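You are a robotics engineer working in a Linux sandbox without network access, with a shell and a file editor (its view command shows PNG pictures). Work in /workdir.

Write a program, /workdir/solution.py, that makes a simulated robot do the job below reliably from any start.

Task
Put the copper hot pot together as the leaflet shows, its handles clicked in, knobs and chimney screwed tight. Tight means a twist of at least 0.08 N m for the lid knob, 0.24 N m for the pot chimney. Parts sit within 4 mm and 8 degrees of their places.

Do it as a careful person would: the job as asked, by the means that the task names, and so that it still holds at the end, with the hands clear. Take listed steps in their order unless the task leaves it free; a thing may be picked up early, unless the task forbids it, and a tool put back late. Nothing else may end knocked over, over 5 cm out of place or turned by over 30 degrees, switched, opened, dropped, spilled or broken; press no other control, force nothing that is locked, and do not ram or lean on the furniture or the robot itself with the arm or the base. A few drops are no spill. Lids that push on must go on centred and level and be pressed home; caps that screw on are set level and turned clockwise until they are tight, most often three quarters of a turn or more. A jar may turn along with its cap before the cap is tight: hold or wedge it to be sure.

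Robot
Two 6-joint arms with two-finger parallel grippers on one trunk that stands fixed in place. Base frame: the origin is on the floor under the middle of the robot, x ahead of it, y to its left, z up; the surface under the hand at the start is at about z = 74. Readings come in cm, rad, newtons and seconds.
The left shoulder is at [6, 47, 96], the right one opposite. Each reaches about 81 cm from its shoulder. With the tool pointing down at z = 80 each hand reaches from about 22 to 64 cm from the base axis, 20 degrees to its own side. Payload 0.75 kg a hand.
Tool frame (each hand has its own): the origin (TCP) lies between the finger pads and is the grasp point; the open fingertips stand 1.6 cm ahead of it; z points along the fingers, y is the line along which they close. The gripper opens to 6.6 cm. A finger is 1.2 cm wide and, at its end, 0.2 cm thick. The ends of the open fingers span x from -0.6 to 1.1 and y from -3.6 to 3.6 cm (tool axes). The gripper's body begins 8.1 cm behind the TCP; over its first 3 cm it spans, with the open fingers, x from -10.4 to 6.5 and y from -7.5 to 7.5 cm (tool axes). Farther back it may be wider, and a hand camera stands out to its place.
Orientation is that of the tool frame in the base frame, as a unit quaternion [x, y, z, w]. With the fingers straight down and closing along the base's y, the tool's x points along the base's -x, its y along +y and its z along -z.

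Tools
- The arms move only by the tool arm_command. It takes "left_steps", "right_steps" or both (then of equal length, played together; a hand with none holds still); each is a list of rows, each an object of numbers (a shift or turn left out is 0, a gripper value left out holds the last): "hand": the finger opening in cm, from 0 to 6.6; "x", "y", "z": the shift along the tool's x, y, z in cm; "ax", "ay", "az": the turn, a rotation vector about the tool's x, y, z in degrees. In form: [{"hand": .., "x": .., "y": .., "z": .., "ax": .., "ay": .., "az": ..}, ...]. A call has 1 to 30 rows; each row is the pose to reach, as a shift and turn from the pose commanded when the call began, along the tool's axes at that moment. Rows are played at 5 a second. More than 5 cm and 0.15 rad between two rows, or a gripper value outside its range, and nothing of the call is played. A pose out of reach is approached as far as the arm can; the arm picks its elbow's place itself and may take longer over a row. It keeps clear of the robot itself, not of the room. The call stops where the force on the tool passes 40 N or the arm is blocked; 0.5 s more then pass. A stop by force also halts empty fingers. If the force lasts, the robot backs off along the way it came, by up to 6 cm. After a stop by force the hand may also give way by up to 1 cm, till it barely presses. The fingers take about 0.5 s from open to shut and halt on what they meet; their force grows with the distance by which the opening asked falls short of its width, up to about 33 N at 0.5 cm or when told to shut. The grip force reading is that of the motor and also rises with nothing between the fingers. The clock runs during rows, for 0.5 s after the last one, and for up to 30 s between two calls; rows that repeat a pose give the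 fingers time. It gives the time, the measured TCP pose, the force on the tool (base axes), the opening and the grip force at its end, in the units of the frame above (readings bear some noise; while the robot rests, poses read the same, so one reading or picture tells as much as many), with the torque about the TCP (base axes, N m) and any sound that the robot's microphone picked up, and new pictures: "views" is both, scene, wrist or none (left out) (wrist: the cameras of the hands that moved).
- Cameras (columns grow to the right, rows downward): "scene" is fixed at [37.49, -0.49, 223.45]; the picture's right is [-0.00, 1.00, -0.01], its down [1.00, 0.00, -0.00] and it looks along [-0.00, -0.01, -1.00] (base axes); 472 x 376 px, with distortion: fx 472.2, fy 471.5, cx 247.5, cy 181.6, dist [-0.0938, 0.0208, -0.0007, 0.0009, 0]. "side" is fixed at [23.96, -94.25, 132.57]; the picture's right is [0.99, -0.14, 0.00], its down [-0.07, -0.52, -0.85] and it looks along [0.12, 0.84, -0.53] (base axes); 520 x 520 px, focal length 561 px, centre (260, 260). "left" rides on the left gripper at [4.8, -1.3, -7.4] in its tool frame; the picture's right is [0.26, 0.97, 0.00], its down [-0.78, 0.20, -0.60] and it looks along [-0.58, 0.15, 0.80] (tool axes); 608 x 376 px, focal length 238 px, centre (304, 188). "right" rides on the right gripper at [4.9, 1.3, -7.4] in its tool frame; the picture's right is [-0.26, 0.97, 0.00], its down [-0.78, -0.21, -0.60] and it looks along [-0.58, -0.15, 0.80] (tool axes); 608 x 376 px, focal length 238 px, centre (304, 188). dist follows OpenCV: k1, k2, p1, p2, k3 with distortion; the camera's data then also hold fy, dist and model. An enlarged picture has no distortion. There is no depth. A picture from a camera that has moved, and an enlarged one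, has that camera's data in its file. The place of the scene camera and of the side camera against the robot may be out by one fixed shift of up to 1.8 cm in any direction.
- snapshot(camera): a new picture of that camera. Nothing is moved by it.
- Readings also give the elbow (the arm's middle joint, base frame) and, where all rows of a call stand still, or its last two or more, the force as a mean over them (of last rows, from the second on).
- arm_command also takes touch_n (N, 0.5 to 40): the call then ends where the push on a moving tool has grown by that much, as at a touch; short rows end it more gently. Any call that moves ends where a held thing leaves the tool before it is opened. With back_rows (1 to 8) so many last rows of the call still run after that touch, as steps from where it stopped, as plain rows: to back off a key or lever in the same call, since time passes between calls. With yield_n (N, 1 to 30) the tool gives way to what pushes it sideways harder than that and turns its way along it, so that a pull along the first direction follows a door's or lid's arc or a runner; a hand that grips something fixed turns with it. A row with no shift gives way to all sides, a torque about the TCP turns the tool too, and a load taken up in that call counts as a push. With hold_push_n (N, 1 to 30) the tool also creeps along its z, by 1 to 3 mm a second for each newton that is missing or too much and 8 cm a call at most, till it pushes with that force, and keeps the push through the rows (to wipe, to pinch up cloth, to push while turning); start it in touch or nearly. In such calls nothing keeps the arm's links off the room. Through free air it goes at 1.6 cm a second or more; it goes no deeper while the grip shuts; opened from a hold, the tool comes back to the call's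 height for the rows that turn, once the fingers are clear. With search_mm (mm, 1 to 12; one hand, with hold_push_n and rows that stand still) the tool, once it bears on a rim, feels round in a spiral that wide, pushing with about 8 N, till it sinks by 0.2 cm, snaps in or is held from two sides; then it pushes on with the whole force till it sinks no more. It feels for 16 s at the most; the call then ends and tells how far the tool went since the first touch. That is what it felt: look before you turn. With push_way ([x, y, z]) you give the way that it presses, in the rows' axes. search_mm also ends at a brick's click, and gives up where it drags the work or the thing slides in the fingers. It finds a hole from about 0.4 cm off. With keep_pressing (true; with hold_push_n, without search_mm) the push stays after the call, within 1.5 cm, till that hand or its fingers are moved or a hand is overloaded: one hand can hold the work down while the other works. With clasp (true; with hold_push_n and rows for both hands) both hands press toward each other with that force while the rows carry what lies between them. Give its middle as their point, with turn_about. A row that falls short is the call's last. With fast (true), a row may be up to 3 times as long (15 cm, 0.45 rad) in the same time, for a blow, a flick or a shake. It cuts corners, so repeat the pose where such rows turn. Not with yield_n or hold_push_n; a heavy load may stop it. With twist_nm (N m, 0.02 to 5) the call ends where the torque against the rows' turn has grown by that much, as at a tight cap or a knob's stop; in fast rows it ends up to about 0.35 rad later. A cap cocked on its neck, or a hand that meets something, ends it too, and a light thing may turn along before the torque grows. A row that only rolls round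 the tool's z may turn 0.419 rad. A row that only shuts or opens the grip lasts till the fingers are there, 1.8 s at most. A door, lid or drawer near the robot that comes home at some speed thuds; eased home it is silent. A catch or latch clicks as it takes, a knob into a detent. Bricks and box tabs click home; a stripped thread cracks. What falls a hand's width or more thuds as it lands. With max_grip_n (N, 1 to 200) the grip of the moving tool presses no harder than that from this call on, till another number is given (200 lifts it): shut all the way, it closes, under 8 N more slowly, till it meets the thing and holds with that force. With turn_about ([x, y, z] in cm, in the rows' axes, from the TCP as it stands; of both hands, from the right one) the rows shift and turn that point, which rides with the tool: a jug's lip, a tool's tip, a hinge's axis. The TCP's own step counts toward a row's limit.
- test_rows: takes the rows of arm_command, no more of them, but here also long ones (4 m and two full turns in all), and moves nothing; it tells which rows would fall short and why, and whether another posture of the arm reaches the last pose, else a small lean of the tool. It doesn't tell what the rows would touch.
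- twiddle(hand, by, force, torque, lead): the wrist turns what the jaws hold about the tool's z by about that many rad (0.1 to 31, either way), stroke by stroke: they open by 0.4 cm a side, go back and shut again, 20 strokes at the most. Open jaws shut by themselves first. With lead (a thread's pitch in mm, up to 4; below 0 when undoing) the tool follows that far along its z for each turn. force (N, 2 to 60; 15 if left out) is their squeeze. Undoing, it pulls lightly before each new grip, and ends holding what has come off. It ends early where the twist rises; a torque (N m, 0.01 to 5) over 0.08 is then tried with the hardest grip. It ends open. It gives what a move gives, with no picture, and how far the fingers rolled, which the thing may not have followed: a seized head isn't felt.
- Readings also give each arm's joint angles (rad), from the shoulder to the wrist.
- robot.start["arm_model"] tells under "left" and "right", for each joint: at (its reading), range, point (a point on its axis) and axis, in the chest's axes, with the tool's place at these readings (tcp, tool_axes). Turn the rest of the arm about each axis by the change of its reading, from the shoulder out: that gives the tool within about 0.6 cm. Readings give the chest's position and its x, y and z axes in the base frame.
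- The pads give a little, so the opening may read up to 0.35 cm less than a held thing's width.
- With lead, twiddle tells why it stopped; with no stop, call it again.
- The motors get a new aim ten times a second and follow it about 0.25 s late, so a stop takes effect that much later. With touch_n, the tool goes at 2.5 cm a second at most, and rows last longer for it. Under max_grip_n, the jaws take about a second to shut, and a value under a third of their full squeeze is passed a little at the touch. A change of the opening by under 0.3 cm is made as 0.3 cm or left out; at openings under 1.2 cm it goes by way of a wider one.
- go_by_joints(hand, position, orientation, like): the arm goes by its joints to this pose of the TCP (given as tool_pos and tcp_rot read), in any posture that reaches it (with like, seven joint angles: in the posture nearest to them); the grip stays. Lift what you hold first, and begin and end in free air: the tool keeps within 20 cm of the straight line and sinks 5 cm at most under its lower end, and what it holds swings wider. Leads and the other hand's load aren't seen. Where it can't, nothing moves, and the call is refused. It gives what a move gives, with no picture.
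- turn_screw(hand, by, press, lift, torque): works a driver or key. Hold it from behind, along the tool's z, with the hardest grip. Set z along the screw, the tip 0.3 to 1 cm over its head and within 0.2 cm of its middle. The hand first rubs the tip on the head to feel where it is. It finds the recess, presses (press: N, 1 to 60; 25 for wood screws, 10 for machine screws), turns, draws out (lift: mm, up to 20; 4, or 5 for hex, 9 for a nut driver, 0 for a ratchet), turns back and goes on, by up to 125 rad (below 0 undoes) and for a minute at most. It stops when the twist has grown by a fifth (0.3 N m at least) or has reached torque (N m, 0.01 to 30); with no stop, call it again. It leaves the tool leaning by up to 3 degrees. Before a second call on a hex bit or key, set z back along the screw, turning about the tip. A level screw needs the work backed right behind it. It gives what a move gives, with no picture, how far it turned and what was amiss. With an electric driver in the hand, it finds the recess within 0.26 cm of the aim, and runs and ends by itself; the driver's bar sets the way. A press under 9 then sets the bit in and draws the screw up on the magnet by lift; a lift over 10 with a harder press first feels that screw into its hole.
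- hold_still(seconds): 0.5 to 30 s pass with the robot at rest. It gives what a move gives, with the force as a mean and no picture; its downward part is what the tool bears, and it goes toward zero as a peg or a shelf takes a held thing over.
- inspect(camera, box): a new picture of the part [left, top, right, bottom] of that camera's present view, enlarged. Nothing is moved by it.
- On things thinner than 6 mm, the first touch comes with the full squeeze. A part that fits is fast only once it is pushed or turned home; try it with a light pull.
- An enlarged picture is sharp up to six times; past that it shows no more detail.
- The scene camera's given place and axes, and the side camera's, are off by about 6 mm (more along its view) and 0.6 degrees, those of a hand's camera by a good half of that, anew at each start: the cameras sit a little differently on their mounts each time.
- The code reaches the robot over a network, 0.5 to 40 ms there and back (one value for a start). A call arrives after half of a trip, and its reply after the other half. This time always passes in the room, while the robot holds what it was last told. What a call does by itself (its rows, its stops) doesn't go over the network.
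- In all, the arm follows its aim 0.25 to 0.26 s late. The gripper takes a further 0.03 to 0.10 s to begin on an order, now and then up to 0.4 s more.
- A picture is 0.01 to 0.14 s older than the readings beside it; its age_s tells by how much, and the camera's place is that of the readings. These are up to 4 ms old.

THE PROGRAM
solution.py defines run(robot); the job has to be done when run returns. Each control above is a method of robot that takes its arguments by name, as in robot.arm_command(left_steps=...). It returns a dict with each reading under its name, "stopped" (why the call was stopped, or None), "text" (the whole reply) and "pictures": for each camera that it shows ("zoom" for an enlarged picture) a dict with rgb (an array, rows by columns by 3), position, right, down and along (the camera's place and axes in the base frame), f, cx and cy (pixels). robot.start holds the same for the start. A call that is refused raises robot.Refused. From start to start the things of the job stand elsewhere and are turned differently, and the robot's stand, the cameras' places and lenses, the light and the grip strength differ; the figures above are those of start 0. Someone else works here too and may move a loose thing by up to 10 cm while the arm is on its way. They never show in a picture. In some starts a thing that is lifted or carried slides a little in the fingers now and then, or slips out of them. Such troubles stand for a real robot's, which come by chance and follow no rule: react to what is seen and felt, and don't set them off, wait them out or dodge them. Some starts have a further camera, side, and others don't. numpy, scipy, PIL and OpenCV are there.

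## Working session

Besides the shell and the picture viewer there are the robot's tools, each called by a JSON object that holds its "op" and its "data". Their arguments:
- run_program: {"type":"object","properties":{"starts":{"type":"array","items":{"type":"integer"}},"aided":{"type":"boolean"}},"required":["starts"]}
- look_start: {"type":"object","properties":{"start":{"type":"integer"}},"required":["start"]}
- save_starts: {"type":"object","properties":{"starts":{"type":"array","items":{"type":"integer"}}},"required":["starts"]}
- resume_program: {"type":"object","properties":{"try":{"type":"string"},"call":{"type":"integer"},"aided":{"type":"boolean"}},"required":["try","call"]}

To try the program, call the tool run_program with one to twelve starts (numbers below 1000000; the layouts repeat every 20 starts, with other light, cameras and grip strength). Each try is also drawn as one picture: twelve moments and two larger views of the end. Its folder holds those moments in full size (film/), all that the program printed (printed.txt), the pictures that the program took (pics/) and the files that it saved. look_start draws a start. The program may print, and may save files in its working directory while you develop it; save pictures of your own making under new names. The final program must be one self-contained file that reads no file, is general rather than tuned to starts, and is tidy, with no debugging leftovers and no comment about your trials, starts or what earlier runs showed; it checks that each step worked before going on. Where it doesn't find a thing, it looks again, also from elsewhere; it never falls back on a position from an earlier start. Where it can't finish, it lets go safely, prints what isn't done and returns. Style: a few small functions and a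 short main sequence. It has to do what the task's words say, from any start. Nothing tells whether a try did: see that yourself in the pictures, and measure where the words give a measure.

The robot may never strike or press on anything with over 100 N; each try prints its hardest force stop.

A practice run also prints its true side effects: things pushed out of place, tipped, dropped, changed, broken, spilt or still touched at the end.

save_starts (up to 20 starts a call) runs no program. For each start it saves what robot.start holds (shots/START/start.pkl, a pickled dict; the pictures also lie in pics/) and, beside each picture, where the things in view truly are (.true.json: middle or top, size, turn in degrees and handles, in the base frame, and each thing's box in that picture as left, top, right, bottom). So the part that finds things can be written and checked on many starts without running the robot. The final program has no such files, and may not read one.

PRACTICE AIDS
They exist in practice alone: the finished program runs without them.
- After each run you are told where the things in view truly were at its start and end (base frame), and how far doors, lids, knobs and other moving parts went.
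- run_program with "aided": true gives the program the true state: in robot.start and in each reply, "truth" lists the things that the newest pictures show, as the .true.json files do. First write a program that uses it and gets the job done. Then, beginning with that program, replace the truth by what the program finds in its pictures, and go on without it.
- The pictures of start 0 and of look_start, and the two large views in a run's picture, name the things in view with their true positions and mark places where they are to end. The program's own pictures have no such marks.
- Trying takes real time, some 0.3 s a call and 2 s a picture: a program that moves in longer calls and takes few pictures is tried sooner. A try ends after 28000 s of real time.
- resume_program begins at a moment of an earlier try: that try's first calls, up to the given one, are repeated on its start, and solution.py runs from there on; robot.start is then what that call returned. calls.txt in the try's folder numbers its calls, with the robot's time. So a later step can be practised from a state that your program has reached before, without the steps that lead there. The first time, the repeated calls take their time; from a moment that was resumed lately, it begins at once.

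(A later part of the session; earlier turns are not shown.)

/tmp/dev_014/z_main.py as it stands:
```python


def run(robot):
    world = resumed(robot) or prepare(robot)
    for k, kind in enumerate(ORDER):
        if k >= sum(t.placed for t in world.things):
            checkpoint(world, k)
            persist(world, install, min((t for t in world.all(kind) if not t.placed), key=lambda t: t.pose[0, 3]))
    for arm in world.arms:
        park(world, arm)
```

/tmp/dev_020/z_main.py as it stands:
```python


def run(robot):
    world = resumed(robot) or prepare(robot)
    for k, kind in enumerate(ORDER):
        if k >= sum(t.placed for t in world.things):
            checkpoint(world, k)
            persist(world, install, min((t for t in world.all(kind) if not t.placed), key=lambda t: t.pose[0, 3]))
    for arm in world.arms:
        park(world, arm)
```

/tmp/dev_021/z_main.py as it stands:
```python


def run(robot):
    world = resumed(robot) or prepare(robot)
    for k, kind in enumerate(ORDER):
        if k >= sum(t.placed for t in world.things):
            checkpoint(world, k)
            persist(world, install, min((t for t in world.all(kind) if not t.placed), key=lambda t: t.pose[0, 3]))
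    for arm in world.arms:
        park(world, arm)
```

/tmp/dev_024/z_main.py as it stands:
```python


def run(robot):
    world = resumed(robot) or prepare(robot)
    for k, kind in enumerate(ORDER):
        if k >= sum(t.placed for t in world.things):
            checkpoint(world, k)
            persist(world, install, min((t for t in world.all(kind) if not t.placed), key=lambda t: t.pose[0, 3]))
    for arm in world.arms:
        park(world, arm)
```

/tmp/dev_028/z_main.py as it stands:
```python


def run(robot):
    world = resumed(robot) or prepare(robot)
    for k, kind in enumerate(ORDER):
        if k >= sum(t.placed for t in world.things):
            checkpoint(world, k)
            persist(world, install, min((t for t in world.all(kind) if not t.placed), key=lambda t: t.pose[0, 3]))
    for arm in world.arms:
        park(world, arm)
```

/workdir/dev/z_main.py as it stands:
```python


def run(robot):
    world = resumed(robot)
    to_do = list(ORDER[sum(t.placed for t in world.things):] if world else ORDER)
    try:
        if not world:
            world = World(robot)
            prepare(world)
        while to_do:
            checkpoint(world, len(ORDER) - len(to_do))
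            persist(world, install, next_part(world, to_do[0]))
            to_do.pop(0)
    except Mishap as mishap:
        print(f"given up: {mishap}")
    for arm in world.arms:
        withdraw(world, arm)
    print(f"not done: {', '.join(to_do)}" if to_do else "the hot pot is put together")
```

View /workdir/pics/m.png

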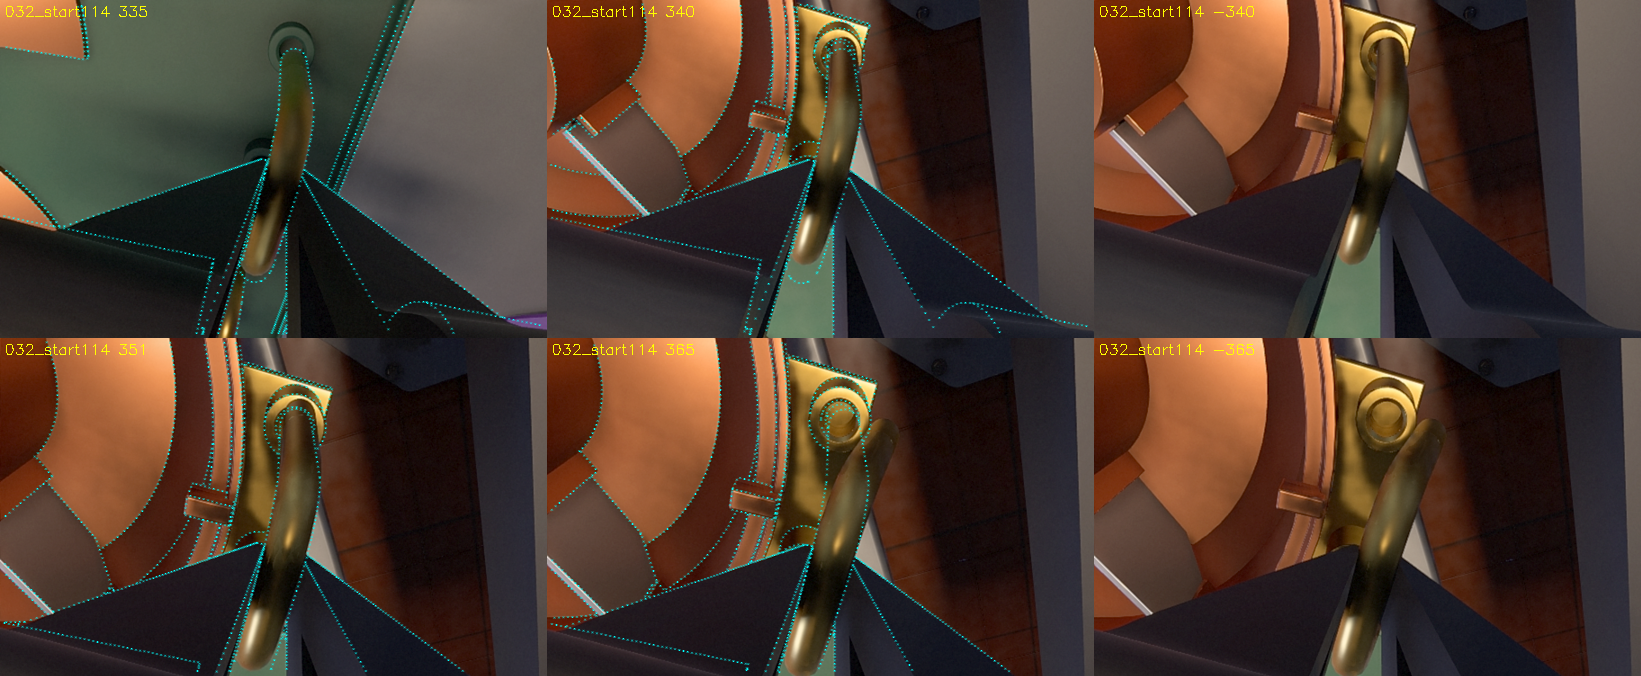

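```bash
cd /workdir && ls dev && wc -l dev/[a-i]_*.py dev/z_main.py
```

```text
__pycache__
a_geom.py
b.sh
b_shapes.py
bias.py
brief.py
build.py
c_vision.py
cal_a.pkl
cal_b.pkl
d_arm.py
e_world.py
f_survey.py
fake.py
fitp.py
fol.py
g_plan.py
h_moves.py
hooks.py
i_steps.py
l1.py
lagdata.pkl
log.py
mounts.pkl
odd.py
old
p_probe3.py
p_zoom.py
pecks.py
plot.py
see.py
sink.py
sub.py
t1.py
t2.py
t3.py
t4.py
t5.py
t6.py
t7.py
tlog.py
util.py
z_drop.py
z_main.py
z_p1.py
z_p2.py
z_p3.py
z_res.py
zmiss.py
  155 dev/a_geom.py
   52 dev/b_shapes.py
  163 dev/c_vision.py
  201 dev/d_arm.py
  201 dev/e_world.py
  139 dev/f_survey.py
  102 dev/g_plan.py
  293 dev/h_moves.py
  340 dev/i_steps.py
   18 dev/z_main.py
 1664 total
```

```bash
cd /workdir && cat dev/a_geom.py dev/b_shapes.py dev/c_vision.py
```

```text
import copy
from collections import namedtuple

import cv2
import numpy as np
from scipy.linalg import block_diag
from scipy.spatial.transform import Rotation

inv, norm = np.linalg.inv, np.linalg.norm
chance = np.random.default_rng(0)


class Mishap(Exception):
    """Something did not go as expected; the step has to be looked at afresh."""


# ---------------------------------------------------------------- poses (cm, degrees)

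def pose(shift=(0, 0, 0), turn=(0, 0, 0)):
    """A rigid motion, or rows of them for rows of shifts and turns."""
    shift, turn = np.broadcast_arrays(shift, turn)
    T = np.tile(np.eye(4), shift.shape[:-1] + (1, 1))
    T[..., :3, :3], T[..., :3, 3] = Rotation.from_rotvec(np.radians(turn)).as_matrix(), shift
    return T


def at(x=0., y=0., z=0., yaw=0.):
    return pose((x, y, z), (0, 0, yaw))


def upright(T, z):
    return at(*T[:2, 3], z, yaw_of(T))


def turn_of(T):
    return np.degrees(Rotation.from_matrix(T[:3, :3]).as_rotvec())


def yaw_of(T):
    return np.degrees(np.arctan2(T[1, 0] - T[0, 1], T[0, 0] + T[1, 1]))


def tilt_of(T):
    return np.degrees(np.arccos(np.clip(T[2, 2], -1, 1)))


def wrap(angle, period=360.):
    return (angle + period / 2) % period - period / 2


def apply(T, points):
    return np.asarray(points, float) @ T[:3, :3].T + T[:3, 3]


def frame_of(axes, origin):
    return pose(origin, Rotation.from_matrix(np.array(axes).T).as_rotvec(degrees=True))


def gap_between(T, goal):
    """Shifts (cm) and turns (rad) along the world's axes that lead from poses to their goals."""
    turn = goal[..., :3, :3] @ np.swapaxes(T[..., :3, :3], -1, -2)
    return np.concatenate([goal[..., :3, 3] - T[..., :3, 3], Rotation.from_matrix(turn).as_rotvec()], -1)


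def adjoint(T):
    """Takes a small motion along and about the axes of T to one along and about those of the world."""
    R = T[:3, :3]
    return np.block([[R, np.radians(np.cross(T[:3, 3], R.T).T)], [np.zeros((3, 3)), R]])


def hand_pose(place, heading=0., pitch=0.):
    """The tool pointing down, its camera looking along heading, and its fingers swung that way by pitch."""
    return at(*place, heading) @ pose(turn=(0, 180 - pitch, 0))


def lattice(*axes):
    return np.stack(np.meshgrid(*axes, indexing="ij"), -1).reshape(-1, len(axes))


def span(half, step):
    n = int(np.ceil(half / step))
    return np.arange(-n, n + 1) * step


# ---------------------------------------------------------------- meshes

def skin(rings, closed=True):
    """Triangles between successive rings of points."""
    m, n = rings.shape[:2]
    i, j = np.mgrid[:m - 1, :n if closed else n - 1].reshape(2, -1)
    a, b = i * n + j, i * n + (j + 1) % n
    return rings.reshape(-1, 3), np.r_[np.c_[a, b, b + n], np.c_[a, b + n, a + n]]


def lathe(profile, n=40, arc=None, spread=(0, 0)):
    """Turns (radius, height) points about z; spread pulls the quarters apart to a rounded rectangle."""
    angle = np.radians(np.linspace(*arc, n) if arc else (np.arange(n) + .5) * 360 / n)
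    way = np.c_[np.cos(angle), np.sin(angle)]
    rings = [np.c_[max(r, 1e-3) * way + np.sign(way) * spread, np.full(n, z)] for r, z in profile]
    return skin(np.array(rings), closed=not arc)


def loft(*outlines):
    """Closed body through convex outlines of equal length."""
    rings = np.array(outlines, float)
    ends = [1e-3 * ring + .999 * ring.mean(0) for ring in rings[[0, -1]]]
    return skin(np.array([ends[0], *rings, ends[1]]))


def plate(outline, y0, y1):
    return loft(*[[(x, y, z) for x, z in outline] for y in (y0, y1)])


def box(x0, x1, y0, y1, z0, z1):
    return plate([(x0, z0), (x1, z0), (x1, z1), (x0, z1)], y0, y1)


def wire(path, radius, n=20):
    """Round bar along a path of (x, z) points."""
    path = np.array([(x, 0, z) for x, z in path])
    along = np.gradient(path, np.r_[0, np.cumsum(norm(np.diff(path, axis=0), axis=1))], axis=0)
    side = np.cross(along / norm(along, axis=1, keepdims=True), (0, 1, 0))
    angle = np.arange(n)[:, None] * 2 * np.pi / n
    return loft(*(path[:, None] + radius * (side[:, None] * np.cos(angle) + np.sin(angle) * (0, 1, 0))))


def put(piece, T):
    return apply(T, piece[0]), piece[1]


class Shape:
    """A mesh with its edges; those that are creases or outlines show in pictures."""

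    def __init__(self, *pieces):
        first = np.cumsum([0] + [len(v) for v, _ in pieces])
        self.points = np.vstack([v for v, _ in pieces])
        self.faces = np.vstack([f + k for (_, f), k in zip(pieces, first)])
        a, b, c = self.points[self.faces.T]
        normal = np.cross(b - a, c - a)
        normal /= norm(normal, axis=1, keepdims=True) + 1e-15
        sides = np.sort(self.faces[:, [0, 1, 1, 2, 2, 0]].reshape(-1, 2), axis=1)
        self.edges, one = np.unique(sides, axis=0, return_index=True)
        other = len(sides) - 1 - np.unique(sides[::-1], axis=0, return_index=True)[1]
        self.normals = normal[one // 3], normal[other // 3]
        self.crease = (one == other) | ((self.normals[0] * self.normals[1]).sum(1) < .93)
        a, b = self.points[self.edges.T]
        cloud = np.vstack([a + share * (b - a) for share in np.linspace(0, 1, 9)])
        self.cloud = cloud[np.unique(np.round(cloud / .8), axis=0, return_index=True)[1]]
        self.middle = (self.points.min(0) + self.points.max(0)) / 2
        self.radius = norm(self.points - self.middle, axis=1).max()

    def lines(self, eye):
        sight = self.points[self.edges[:, 0]] - eye
        one, other = [(n * sight).sum(1) for n in self.normals]
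        return self.edges[self.crease | (one * other < 0)]


# ---------------------------------------------------------------- the kit (each shape stands on z = 0)

def pot_shape():
    """The handles lie along x; the door faces -y."""
    pieces = [lathe([(0, 0), (7.98, 0), (7.98, .4), (7.78, .6), (0, .6)], 64),
              lathe([(5.38, .6), (5.38, 2.95)], arc=(-58, 238)),
              lathe([(5.38, 2.95), (5.38, 5.05), (7.58, 5.56), (9.64, 7.46), (9.94, 11.15), (10.35, 11.15),
                     (10.35, 11.9), (10.09, 11.9), (10.09, 11.48), (9.59, 11.48), (9.19, 7.5), (7.65, 5.95),
                     (3.68, 5.95), (3.68, 13.03), (3.03, 13.03), (3.03, 14.5), (2.76, 14.5), (2.76, 8.38),
                     (2.14, 8.38), (2.14, 8.1)], 64)]
    socket = lathe([(.8, 9.6), (.8, 10.96), (.5, 10.96), (.38, 10.85), (.38, 9.6)], 24)
    for s in (1, -1):
        pieces += [box(s * 2.32, s * 2.57, -5.95, 3.6, .6, 1.1), box(s * 9.8, s * 12.25, -3.09, 3.09, 9.17, 9.6),
                   box(s * 9.14, s * 10.3, -.27, .27, 11.48, 12.38), *[put(socket, at(s * 11.43, y)) for y in (2.2, -2.2)]]
        ribs = box(3.6, 4.5, s * .19, s * .43, 5.95, 10.4), box(8.6, 9.5, s * .19, s * .43, 8, 10.47)
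        pieces += [put(rib, at(yaw=yaw)) for rib in ribs for yaw in (45, 135, 225, 315)]
    return Shape(*pieces)


def finger_pieces(gap):
    """Blades and knuckles of the two fingers, in the tool's frame."""
    def slab(*levels):
        return loft(*[[(a, .168 - .101 * z, z), (b, .168 - .101 * z, z), (b, y, z), (a, y, z)] for a, b, y, z in levels])

    pieces = [slab((-.13, .85, .16, 1.6), (-2.47, 2.11, 3.03, -4.8)), slab((-2.47, 2.11, 3.03, -4.8), (-2, 2.3, 3, -7.4)),
              put(lathe([(0, .7), (1, .7), (1, 2.7), (0, 2.7)], 24), pose((1.82, 0, -5.03), (-90, 0, 0)))]
    return [((v + (0, gap / 2, 0)) * (1, s, 1), f) for v, f in pieces for s in (1, -1)]


BEND = [(2.2, 0), (2.2, 1)] + [(.93 + 1.27 * np.cos(a), 3.98 + 1.27 * np.sin(a)) for a in np.linspace(0, np.pi / 2, 7)]
SHAPES = {
    "pot": pot_shape(),
    "tray": Shape(lathe([(1.4, 0), (1.4, .84), (1.15, .84), (.9, .4)], 32, spread=(15.54, 14.55))),
    "pan": Shape(put(loft(*lathe([(.45, 0), (.55, .1), (.55, 1.43)], 24, spread=(1.65, 3.77))[0].reshape(3, -1, 3)), at(0, 3.68)),
                 box(-.81, .81, -8, -.64, 0, .29), put(lathe([(.8, .29), (.8, 2.98), (.6, 3.19), (0, 3.19)], 24), at(0, -7.17))),
    "grate": Shape(lathe([(1.8, 0), (2.6, 0), (2.6, .43), (1.8, .43), (1.8, 0)]),
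                   lathe([(.48, .43), (.48, 8.04), (.33, 8.19), (0, 8.19)], 24),
                   *[put(box(-1.82, 1.82, -.3, .3, 0, .43), at(yaw=yaw)) for yaw in (0, 60, 120)]),
    "charcoal": Shape(lathe([(0, 0), (2.05, 0), (2.05, 7.5), (0, 7.5)], 6), lathe([(.58, 7.5), (.58, 7.51)], 24)),
    "divider": Shape(plate([(-2.7, 0), (.7, 0), (2.7, 1.95), (2.7, 5.1), (-2.7, 5.1)], -.13, .13)),
    "handle": Shape(wire(BEND + [(-x, z) for x, z in BEND[::-1]], .39)),
    "lid": Shape(lathe([(9.96, 0), (9.96, .3), (5.53, 1.36), (3.9, 1.73), (3.21, 1.7), (3.21, 1.5), (9.96, 0)], arc=(-177.7, -2.3))),
    "stud": Shape(lathe([(1.08, .8), (1.08, 1.41), (.99, 1.5), (.29, 1.5), (.29, 2.87), (.19, 2.98), (0, 2.98)], 32)),
    "knob": Shape(lathe([(0, 0), (.98, 0), (.98, 1.05), (1.38, 1.45), (1.38, 2.22), (.9, 2.58), (0, 2.58)], 32)),
    "chimney": Shape(lathe([(3.2, 0), (3.68, 0), (3.68, .36), (3.45, .36), (3.43, 1.5), (2.53, 4.9), (2.53, 6.33),
                            (2.08, 6.33), (2.08, 7.35), (1.85, 7.35), (1.85, 5), (3.2, 1.5), (3.2, 0)])),
    "pipe": Shape(lathe([(2.28, 0), (2.53, 0), (2.53, 4.98), (2.28, 4.98), (2.28, 0)])),
    "cap": Shape(lathe([(0, 0), (2.03, 0), (2.03, .75), (2.78, .75), (2.78, .88), (1.19, 1.4), (.55, 1.47), (.55, 2),
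                        (.88, 2.18), (.88, 3.17), (.59, 3.38), (0, 3.38)])),
}


# ---------------------------------------------------------------- pictures

def camera_of(picture):
    return frame_of([picture[k] for k in ("right", "down", "along")], picture["position"])


class View:
    """A picture with its colour gradients; eye is the camera that took it."""

    def __init__(self, picture, eye):
        self.rgb, self.eye = np.ascontiguousarray(picture["rgb"], np.uint8), eye
        self.f, self.centre = picture["f"], np.array([picture["cx"], picture["cy"]]) - .5
        self.size = np.array(self.rgb.shape[1::-1])
        if "dist" in picture:
            lens = [np.array([[self.f, 0, self.centre[0]], [0, fy, self.centre[1]], [0, 0, 1]])
                    for fy in (picture["fy"], self.f)]
            self.rgb = cv2.undistort(self.rgb, lens[0], np.array(picture["dist"], float), None, lens[1])
        self.light = cv2.GaussianBlur(np.log(self.rgb.astype(np.float32) + 25), (0, 0), 1.)
        self.dx, self.dy = [cv2.Sobel(self.light, cv2.CV_32F, *d, scale=1 / 8) for d in ((1, 0), (0, 1))]
        self.grain, self.fields, self.free = max(float(np.median(norm(self.dx, axis=2))), .002), {}, np.float32(1)

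    @property
    def camera(self):
        return self.eye.pose

    @property
    def fingers(self):
        return [self.eye.carrier.fingers] if self.eye.carrier else []

    def pixels(self, local):
        return self.f * local[..., :2] / np.maximum(local[..., 2:], .1) + self.centre.astype(local.dtype)

    def project(self, points):
        return self.pixels(apply(inv(self.camera), points))

    def hidden(self, local, solids):
        """Which points (camera frame) lie behind a face of the solids."""
        uv, covered = self.pixels(local).astype(np.float32), np.zeros(len(local), bool)
        for corners in solids if len(local) else ():
            corners = corners[(corners[..., 2].min(1) > .3) & (corners[..., 2].min(1) < local[:, 2].max())]
            flat = self.pixels(corners)
            low, high = flat.min(1).astype(np.float32), flat.max(1).astype(np.float32)
            near = np.flatnonzero(((low < uv.max(0)) & (high > uv.min(0))).all(1))
            left = np.flatnonzero(~covered)
            u, v = uv[left, :1], uv[left, 1:]
            i, k = np.nonzero((u > low[near, 0]) & (u < high[near, 0]) & (v > low[near, 1]) & (v < high[near, 1]))
            i, k = left[i], near[k]
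            d = flat[k] - uv[i, None]
            share = d[:, [1, 2, 0], 0] * d[:, [2, 0, 1], 1] - d[:, [1, 2, 0], 1] * d[:, [2, 0, 1], 0]
            share /= share.sum(1, keepdims=True) + 1e-12
            nearness = (share / corners[k, :, 2]).sum(1)
            covered[i[(share > 1e-6).all(1) & (nearness * (local[i, 2] - .06) > 1)]] = True
        return covered

    def solid(self, shape, T):
        return apply(inv(self.camera) @ T, shape.points)[shape.faces]

    def outline(self, shape, T, solids, spacing=5.):
        """Visible points on a shape's lines, each with a second one a little farther along, in the shape's frame."""
        seen = inv(self.camera) @ T
        lines = shape.points[shape.lines(inv(seen)[:3, 3])]
        lines = lines[apply(seen, lines)[..., 2].min(1) > 1]
        length = np.minimum(norm(np.diff(self.pixels(apply(seen, lines)), axis=1)[:, 0], axis=1), 1000)
        total = np.r_[0, np.cumsum(length)]
        places = np.arange(spacing / 2, total[-1], spacing)
        k = np.searchsorted(total, places) - 1
        along = lines[k, 1] - lines[k, 0]
        points = lines[k, 0] + along * ((places - total[k]) / length[k])[:, None]
        marks = np.stack([points, points + .05 * along / norm(along, axis=1, keepdims=True)], 1)
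        uv = self.pixels(apply(seen, points))
        marks = marks[((uv > 4) & (uv < self.size - 5)).all(1)]
        return marks[~self.hidden(apply(seen, marks[:, 0]), solids)]

    def trace(self, marks):
        """The pixels of marks (camera frame), and the normals of their lines there."""
        uv = self.pixels(marks)
        along = uv[..., 1, :] - uv[..., 0, :]
        normal = np.stack([-along[..., 1], along[..., 0]], -1)
        return uv[..., 0, :], normal / (np.hypot(normal[..., :1], normal[..., 1:]) + 1e-9)

    def edges_across(self, uv, normal, reach):
        """The clearest picture edges along each normal: their offsets and their strengths (0 to 1)."""
        steps = np.arange(-reach - 1, reach + 2)
        along = normal[:, ::-1] * (1, -1)
        gx = gy = 0
        for side in (-2, 0, 2):
            grid = ((uv + side * along)[:, None] + steps[:, None] * normal[:, None]).astype(np.float32)
            gx = gx + cv2.remap(self.dx, grid, None, cv2.INTER_LINEAR) / 3
            gy = gy + cv2.remap(self.dy, grid, None, cv2.INTER_LINEAR) / 3
        across, aslant = [norm(gx * w[:, :1, None] + gy * w[:, 1:, None], axis=2) for w in (normal, along)]
        before, here, after = across[:, :-2], across[:, 1:-1], across[:, 2:]
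        height = np.where((here > before) & (here >= after), np.maximum(here - 2 * aslant[:, 1:-1], 0), 0)
        offset = steps[1:-1] + np.clip((after - before) / (2 * np.maximum(2 * here - before - after, 1e-9)), -.5, .5)
        best = np.argsort(-height, axis=1)[:, :2 + reach // 2]
        height = np.take_along_axis(height, best, 1) / self.grain
        return np.take_along_axis(offset, best, 1), height ** 2 / (height ** 2 + 9) * (height / (height + 6)) ** .5

    def field(self, blur):
        """The way that the picture's edges run near each pixel, as the cosine and sine of twice its angle."""
        if blur not in self.fields:
            xx, yy, xy = (self.dx ** 2).sum(2), (self.dy ** 2).sum(2), (self.dx * self.dy).sum(2)
            field = np.dstack([xx - yy, 2 * xy]) / (xx + yy + (4 * self.grain) ** 2)[..., None]
            field = cv2.GaussianBlur(field, (0, 0), blur) * max(1., .7 * blur)
            field /= np.maximum(1, norm(field, axis=2, keepdims=True))
            self.fields[blur] = np.pad(field, ((1, 1), (1, 1), (0, 0)))
        return self.fields[blur]

    def agreement(self, marks, poses, blur=1., most=300):
        """How well the marks' lines meet picture edges (up to 1), for each of these poses of their frame."""
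        if len(marks) < 6:
            return np.zeros(len(poses))
        marks, scores = marks[::len(marks) // most + 1].reshape(-1, 3).astype(np.float32), []
        seen = (inv(self.camera) @ poses).astype(np.float32)
        for batch in np.array_split(seen, len(seen) * len(marks) // 100000 + 1):
            local = marks @ batch[:, :3, :3].transpose(0, 2, 1) + batch[:, None, :3, 3]
            uv, normal = self.trace(local.reshape(len(batch), -1, 2, 3))
            u, v = [np.clip(uv[..., k] + 1.5, 0, self.size[k] + 1).astype(int) for k in (0, 1)]
            field, nx, ny = self.field(blur)[v, u], normal[..., 0], normal[..., 1]
            scores.append((field[..., 0] * (nx * nx - ny * ny) + 2 * field[..., 1] * nx * ny).mean(1))
        return np.concatenate(scores)

    def search(self, marks, T, doubt, count, caution=.003):
        """The motion in the frame of T, within its doubt (a covariance), that lays the marks best on the picture."""
        root, best = np.linalg.cholesky(doubt), np.zeros((1, 6))
        for share, blur in ((1.2, 5.), (.4, 3.), (.2, 2.), (.08, 1.)):
            tries = np.r_[best, best[chance.integers(len(best), size=count)] + share * chance.normal(size=(count, 6))]
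            steps = tries @ root.T
            cost = (caution * tries ** 2 + .1 * np.maximum(abs(tries) - 3, 0)).sum(1)
            score = self.agreement(marks, T @ pose(steps[:, :3], steps[:, 3:]), blur) - cost
            best = tries[np.argsort(-score)[:count // 50]]
        return root @ best[0]

    def evidence(self, marks, T, reach):
        """For each mark: how it moves across its line with a motion in the frame of T, and the edges near it."""
        seen = inv(self.camera) @ T
        local = apply(seen, marks)
        uv, normal = self.trace(local)
        depth = np.maximum(local[:, 0, 2:], .5)
        pull = np.c_[normal, -(normal * local[:, 0, :2]).sum(1, keepdims=True) / depth] * self.f / depth @ seen[:3, :3]
        return np.c_[pull, np.radians(np.cross(marks[:, 0], pull))], *self.edges_across(uv, normal, reach)


class Views(list):
    """Pictures from several sides, each with marks of its own, that are searched as one."""

    search = View.search

    def agreement(self, marks, poses, blur=1.):
        return np.mean([view.agreement(own, poses, blur) for view, own in zip(self, marks)], 0)


def settle(J, offsets, strength, known, guess, widths):
    """Least squares in which each point takes the edges near it, more and more narrowly."""
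    x = np.zeros(J.shape[1])
    for width in widths:
        liking = strength * np.exp(-.5 * ((offsets - (J @ x)[:, None]) / width) ** 2)
        total = liking.sum(1) + 1e-9
        weight = total / (total + .25) / (4 * width) ** 2
        information = J.T @ (J * weight[:, None]) + known
        x = np.linalg.solve(information, J.T @ (weight * (liking * offsets).sum(1) / total) + known @ guess)
    return x, information
```

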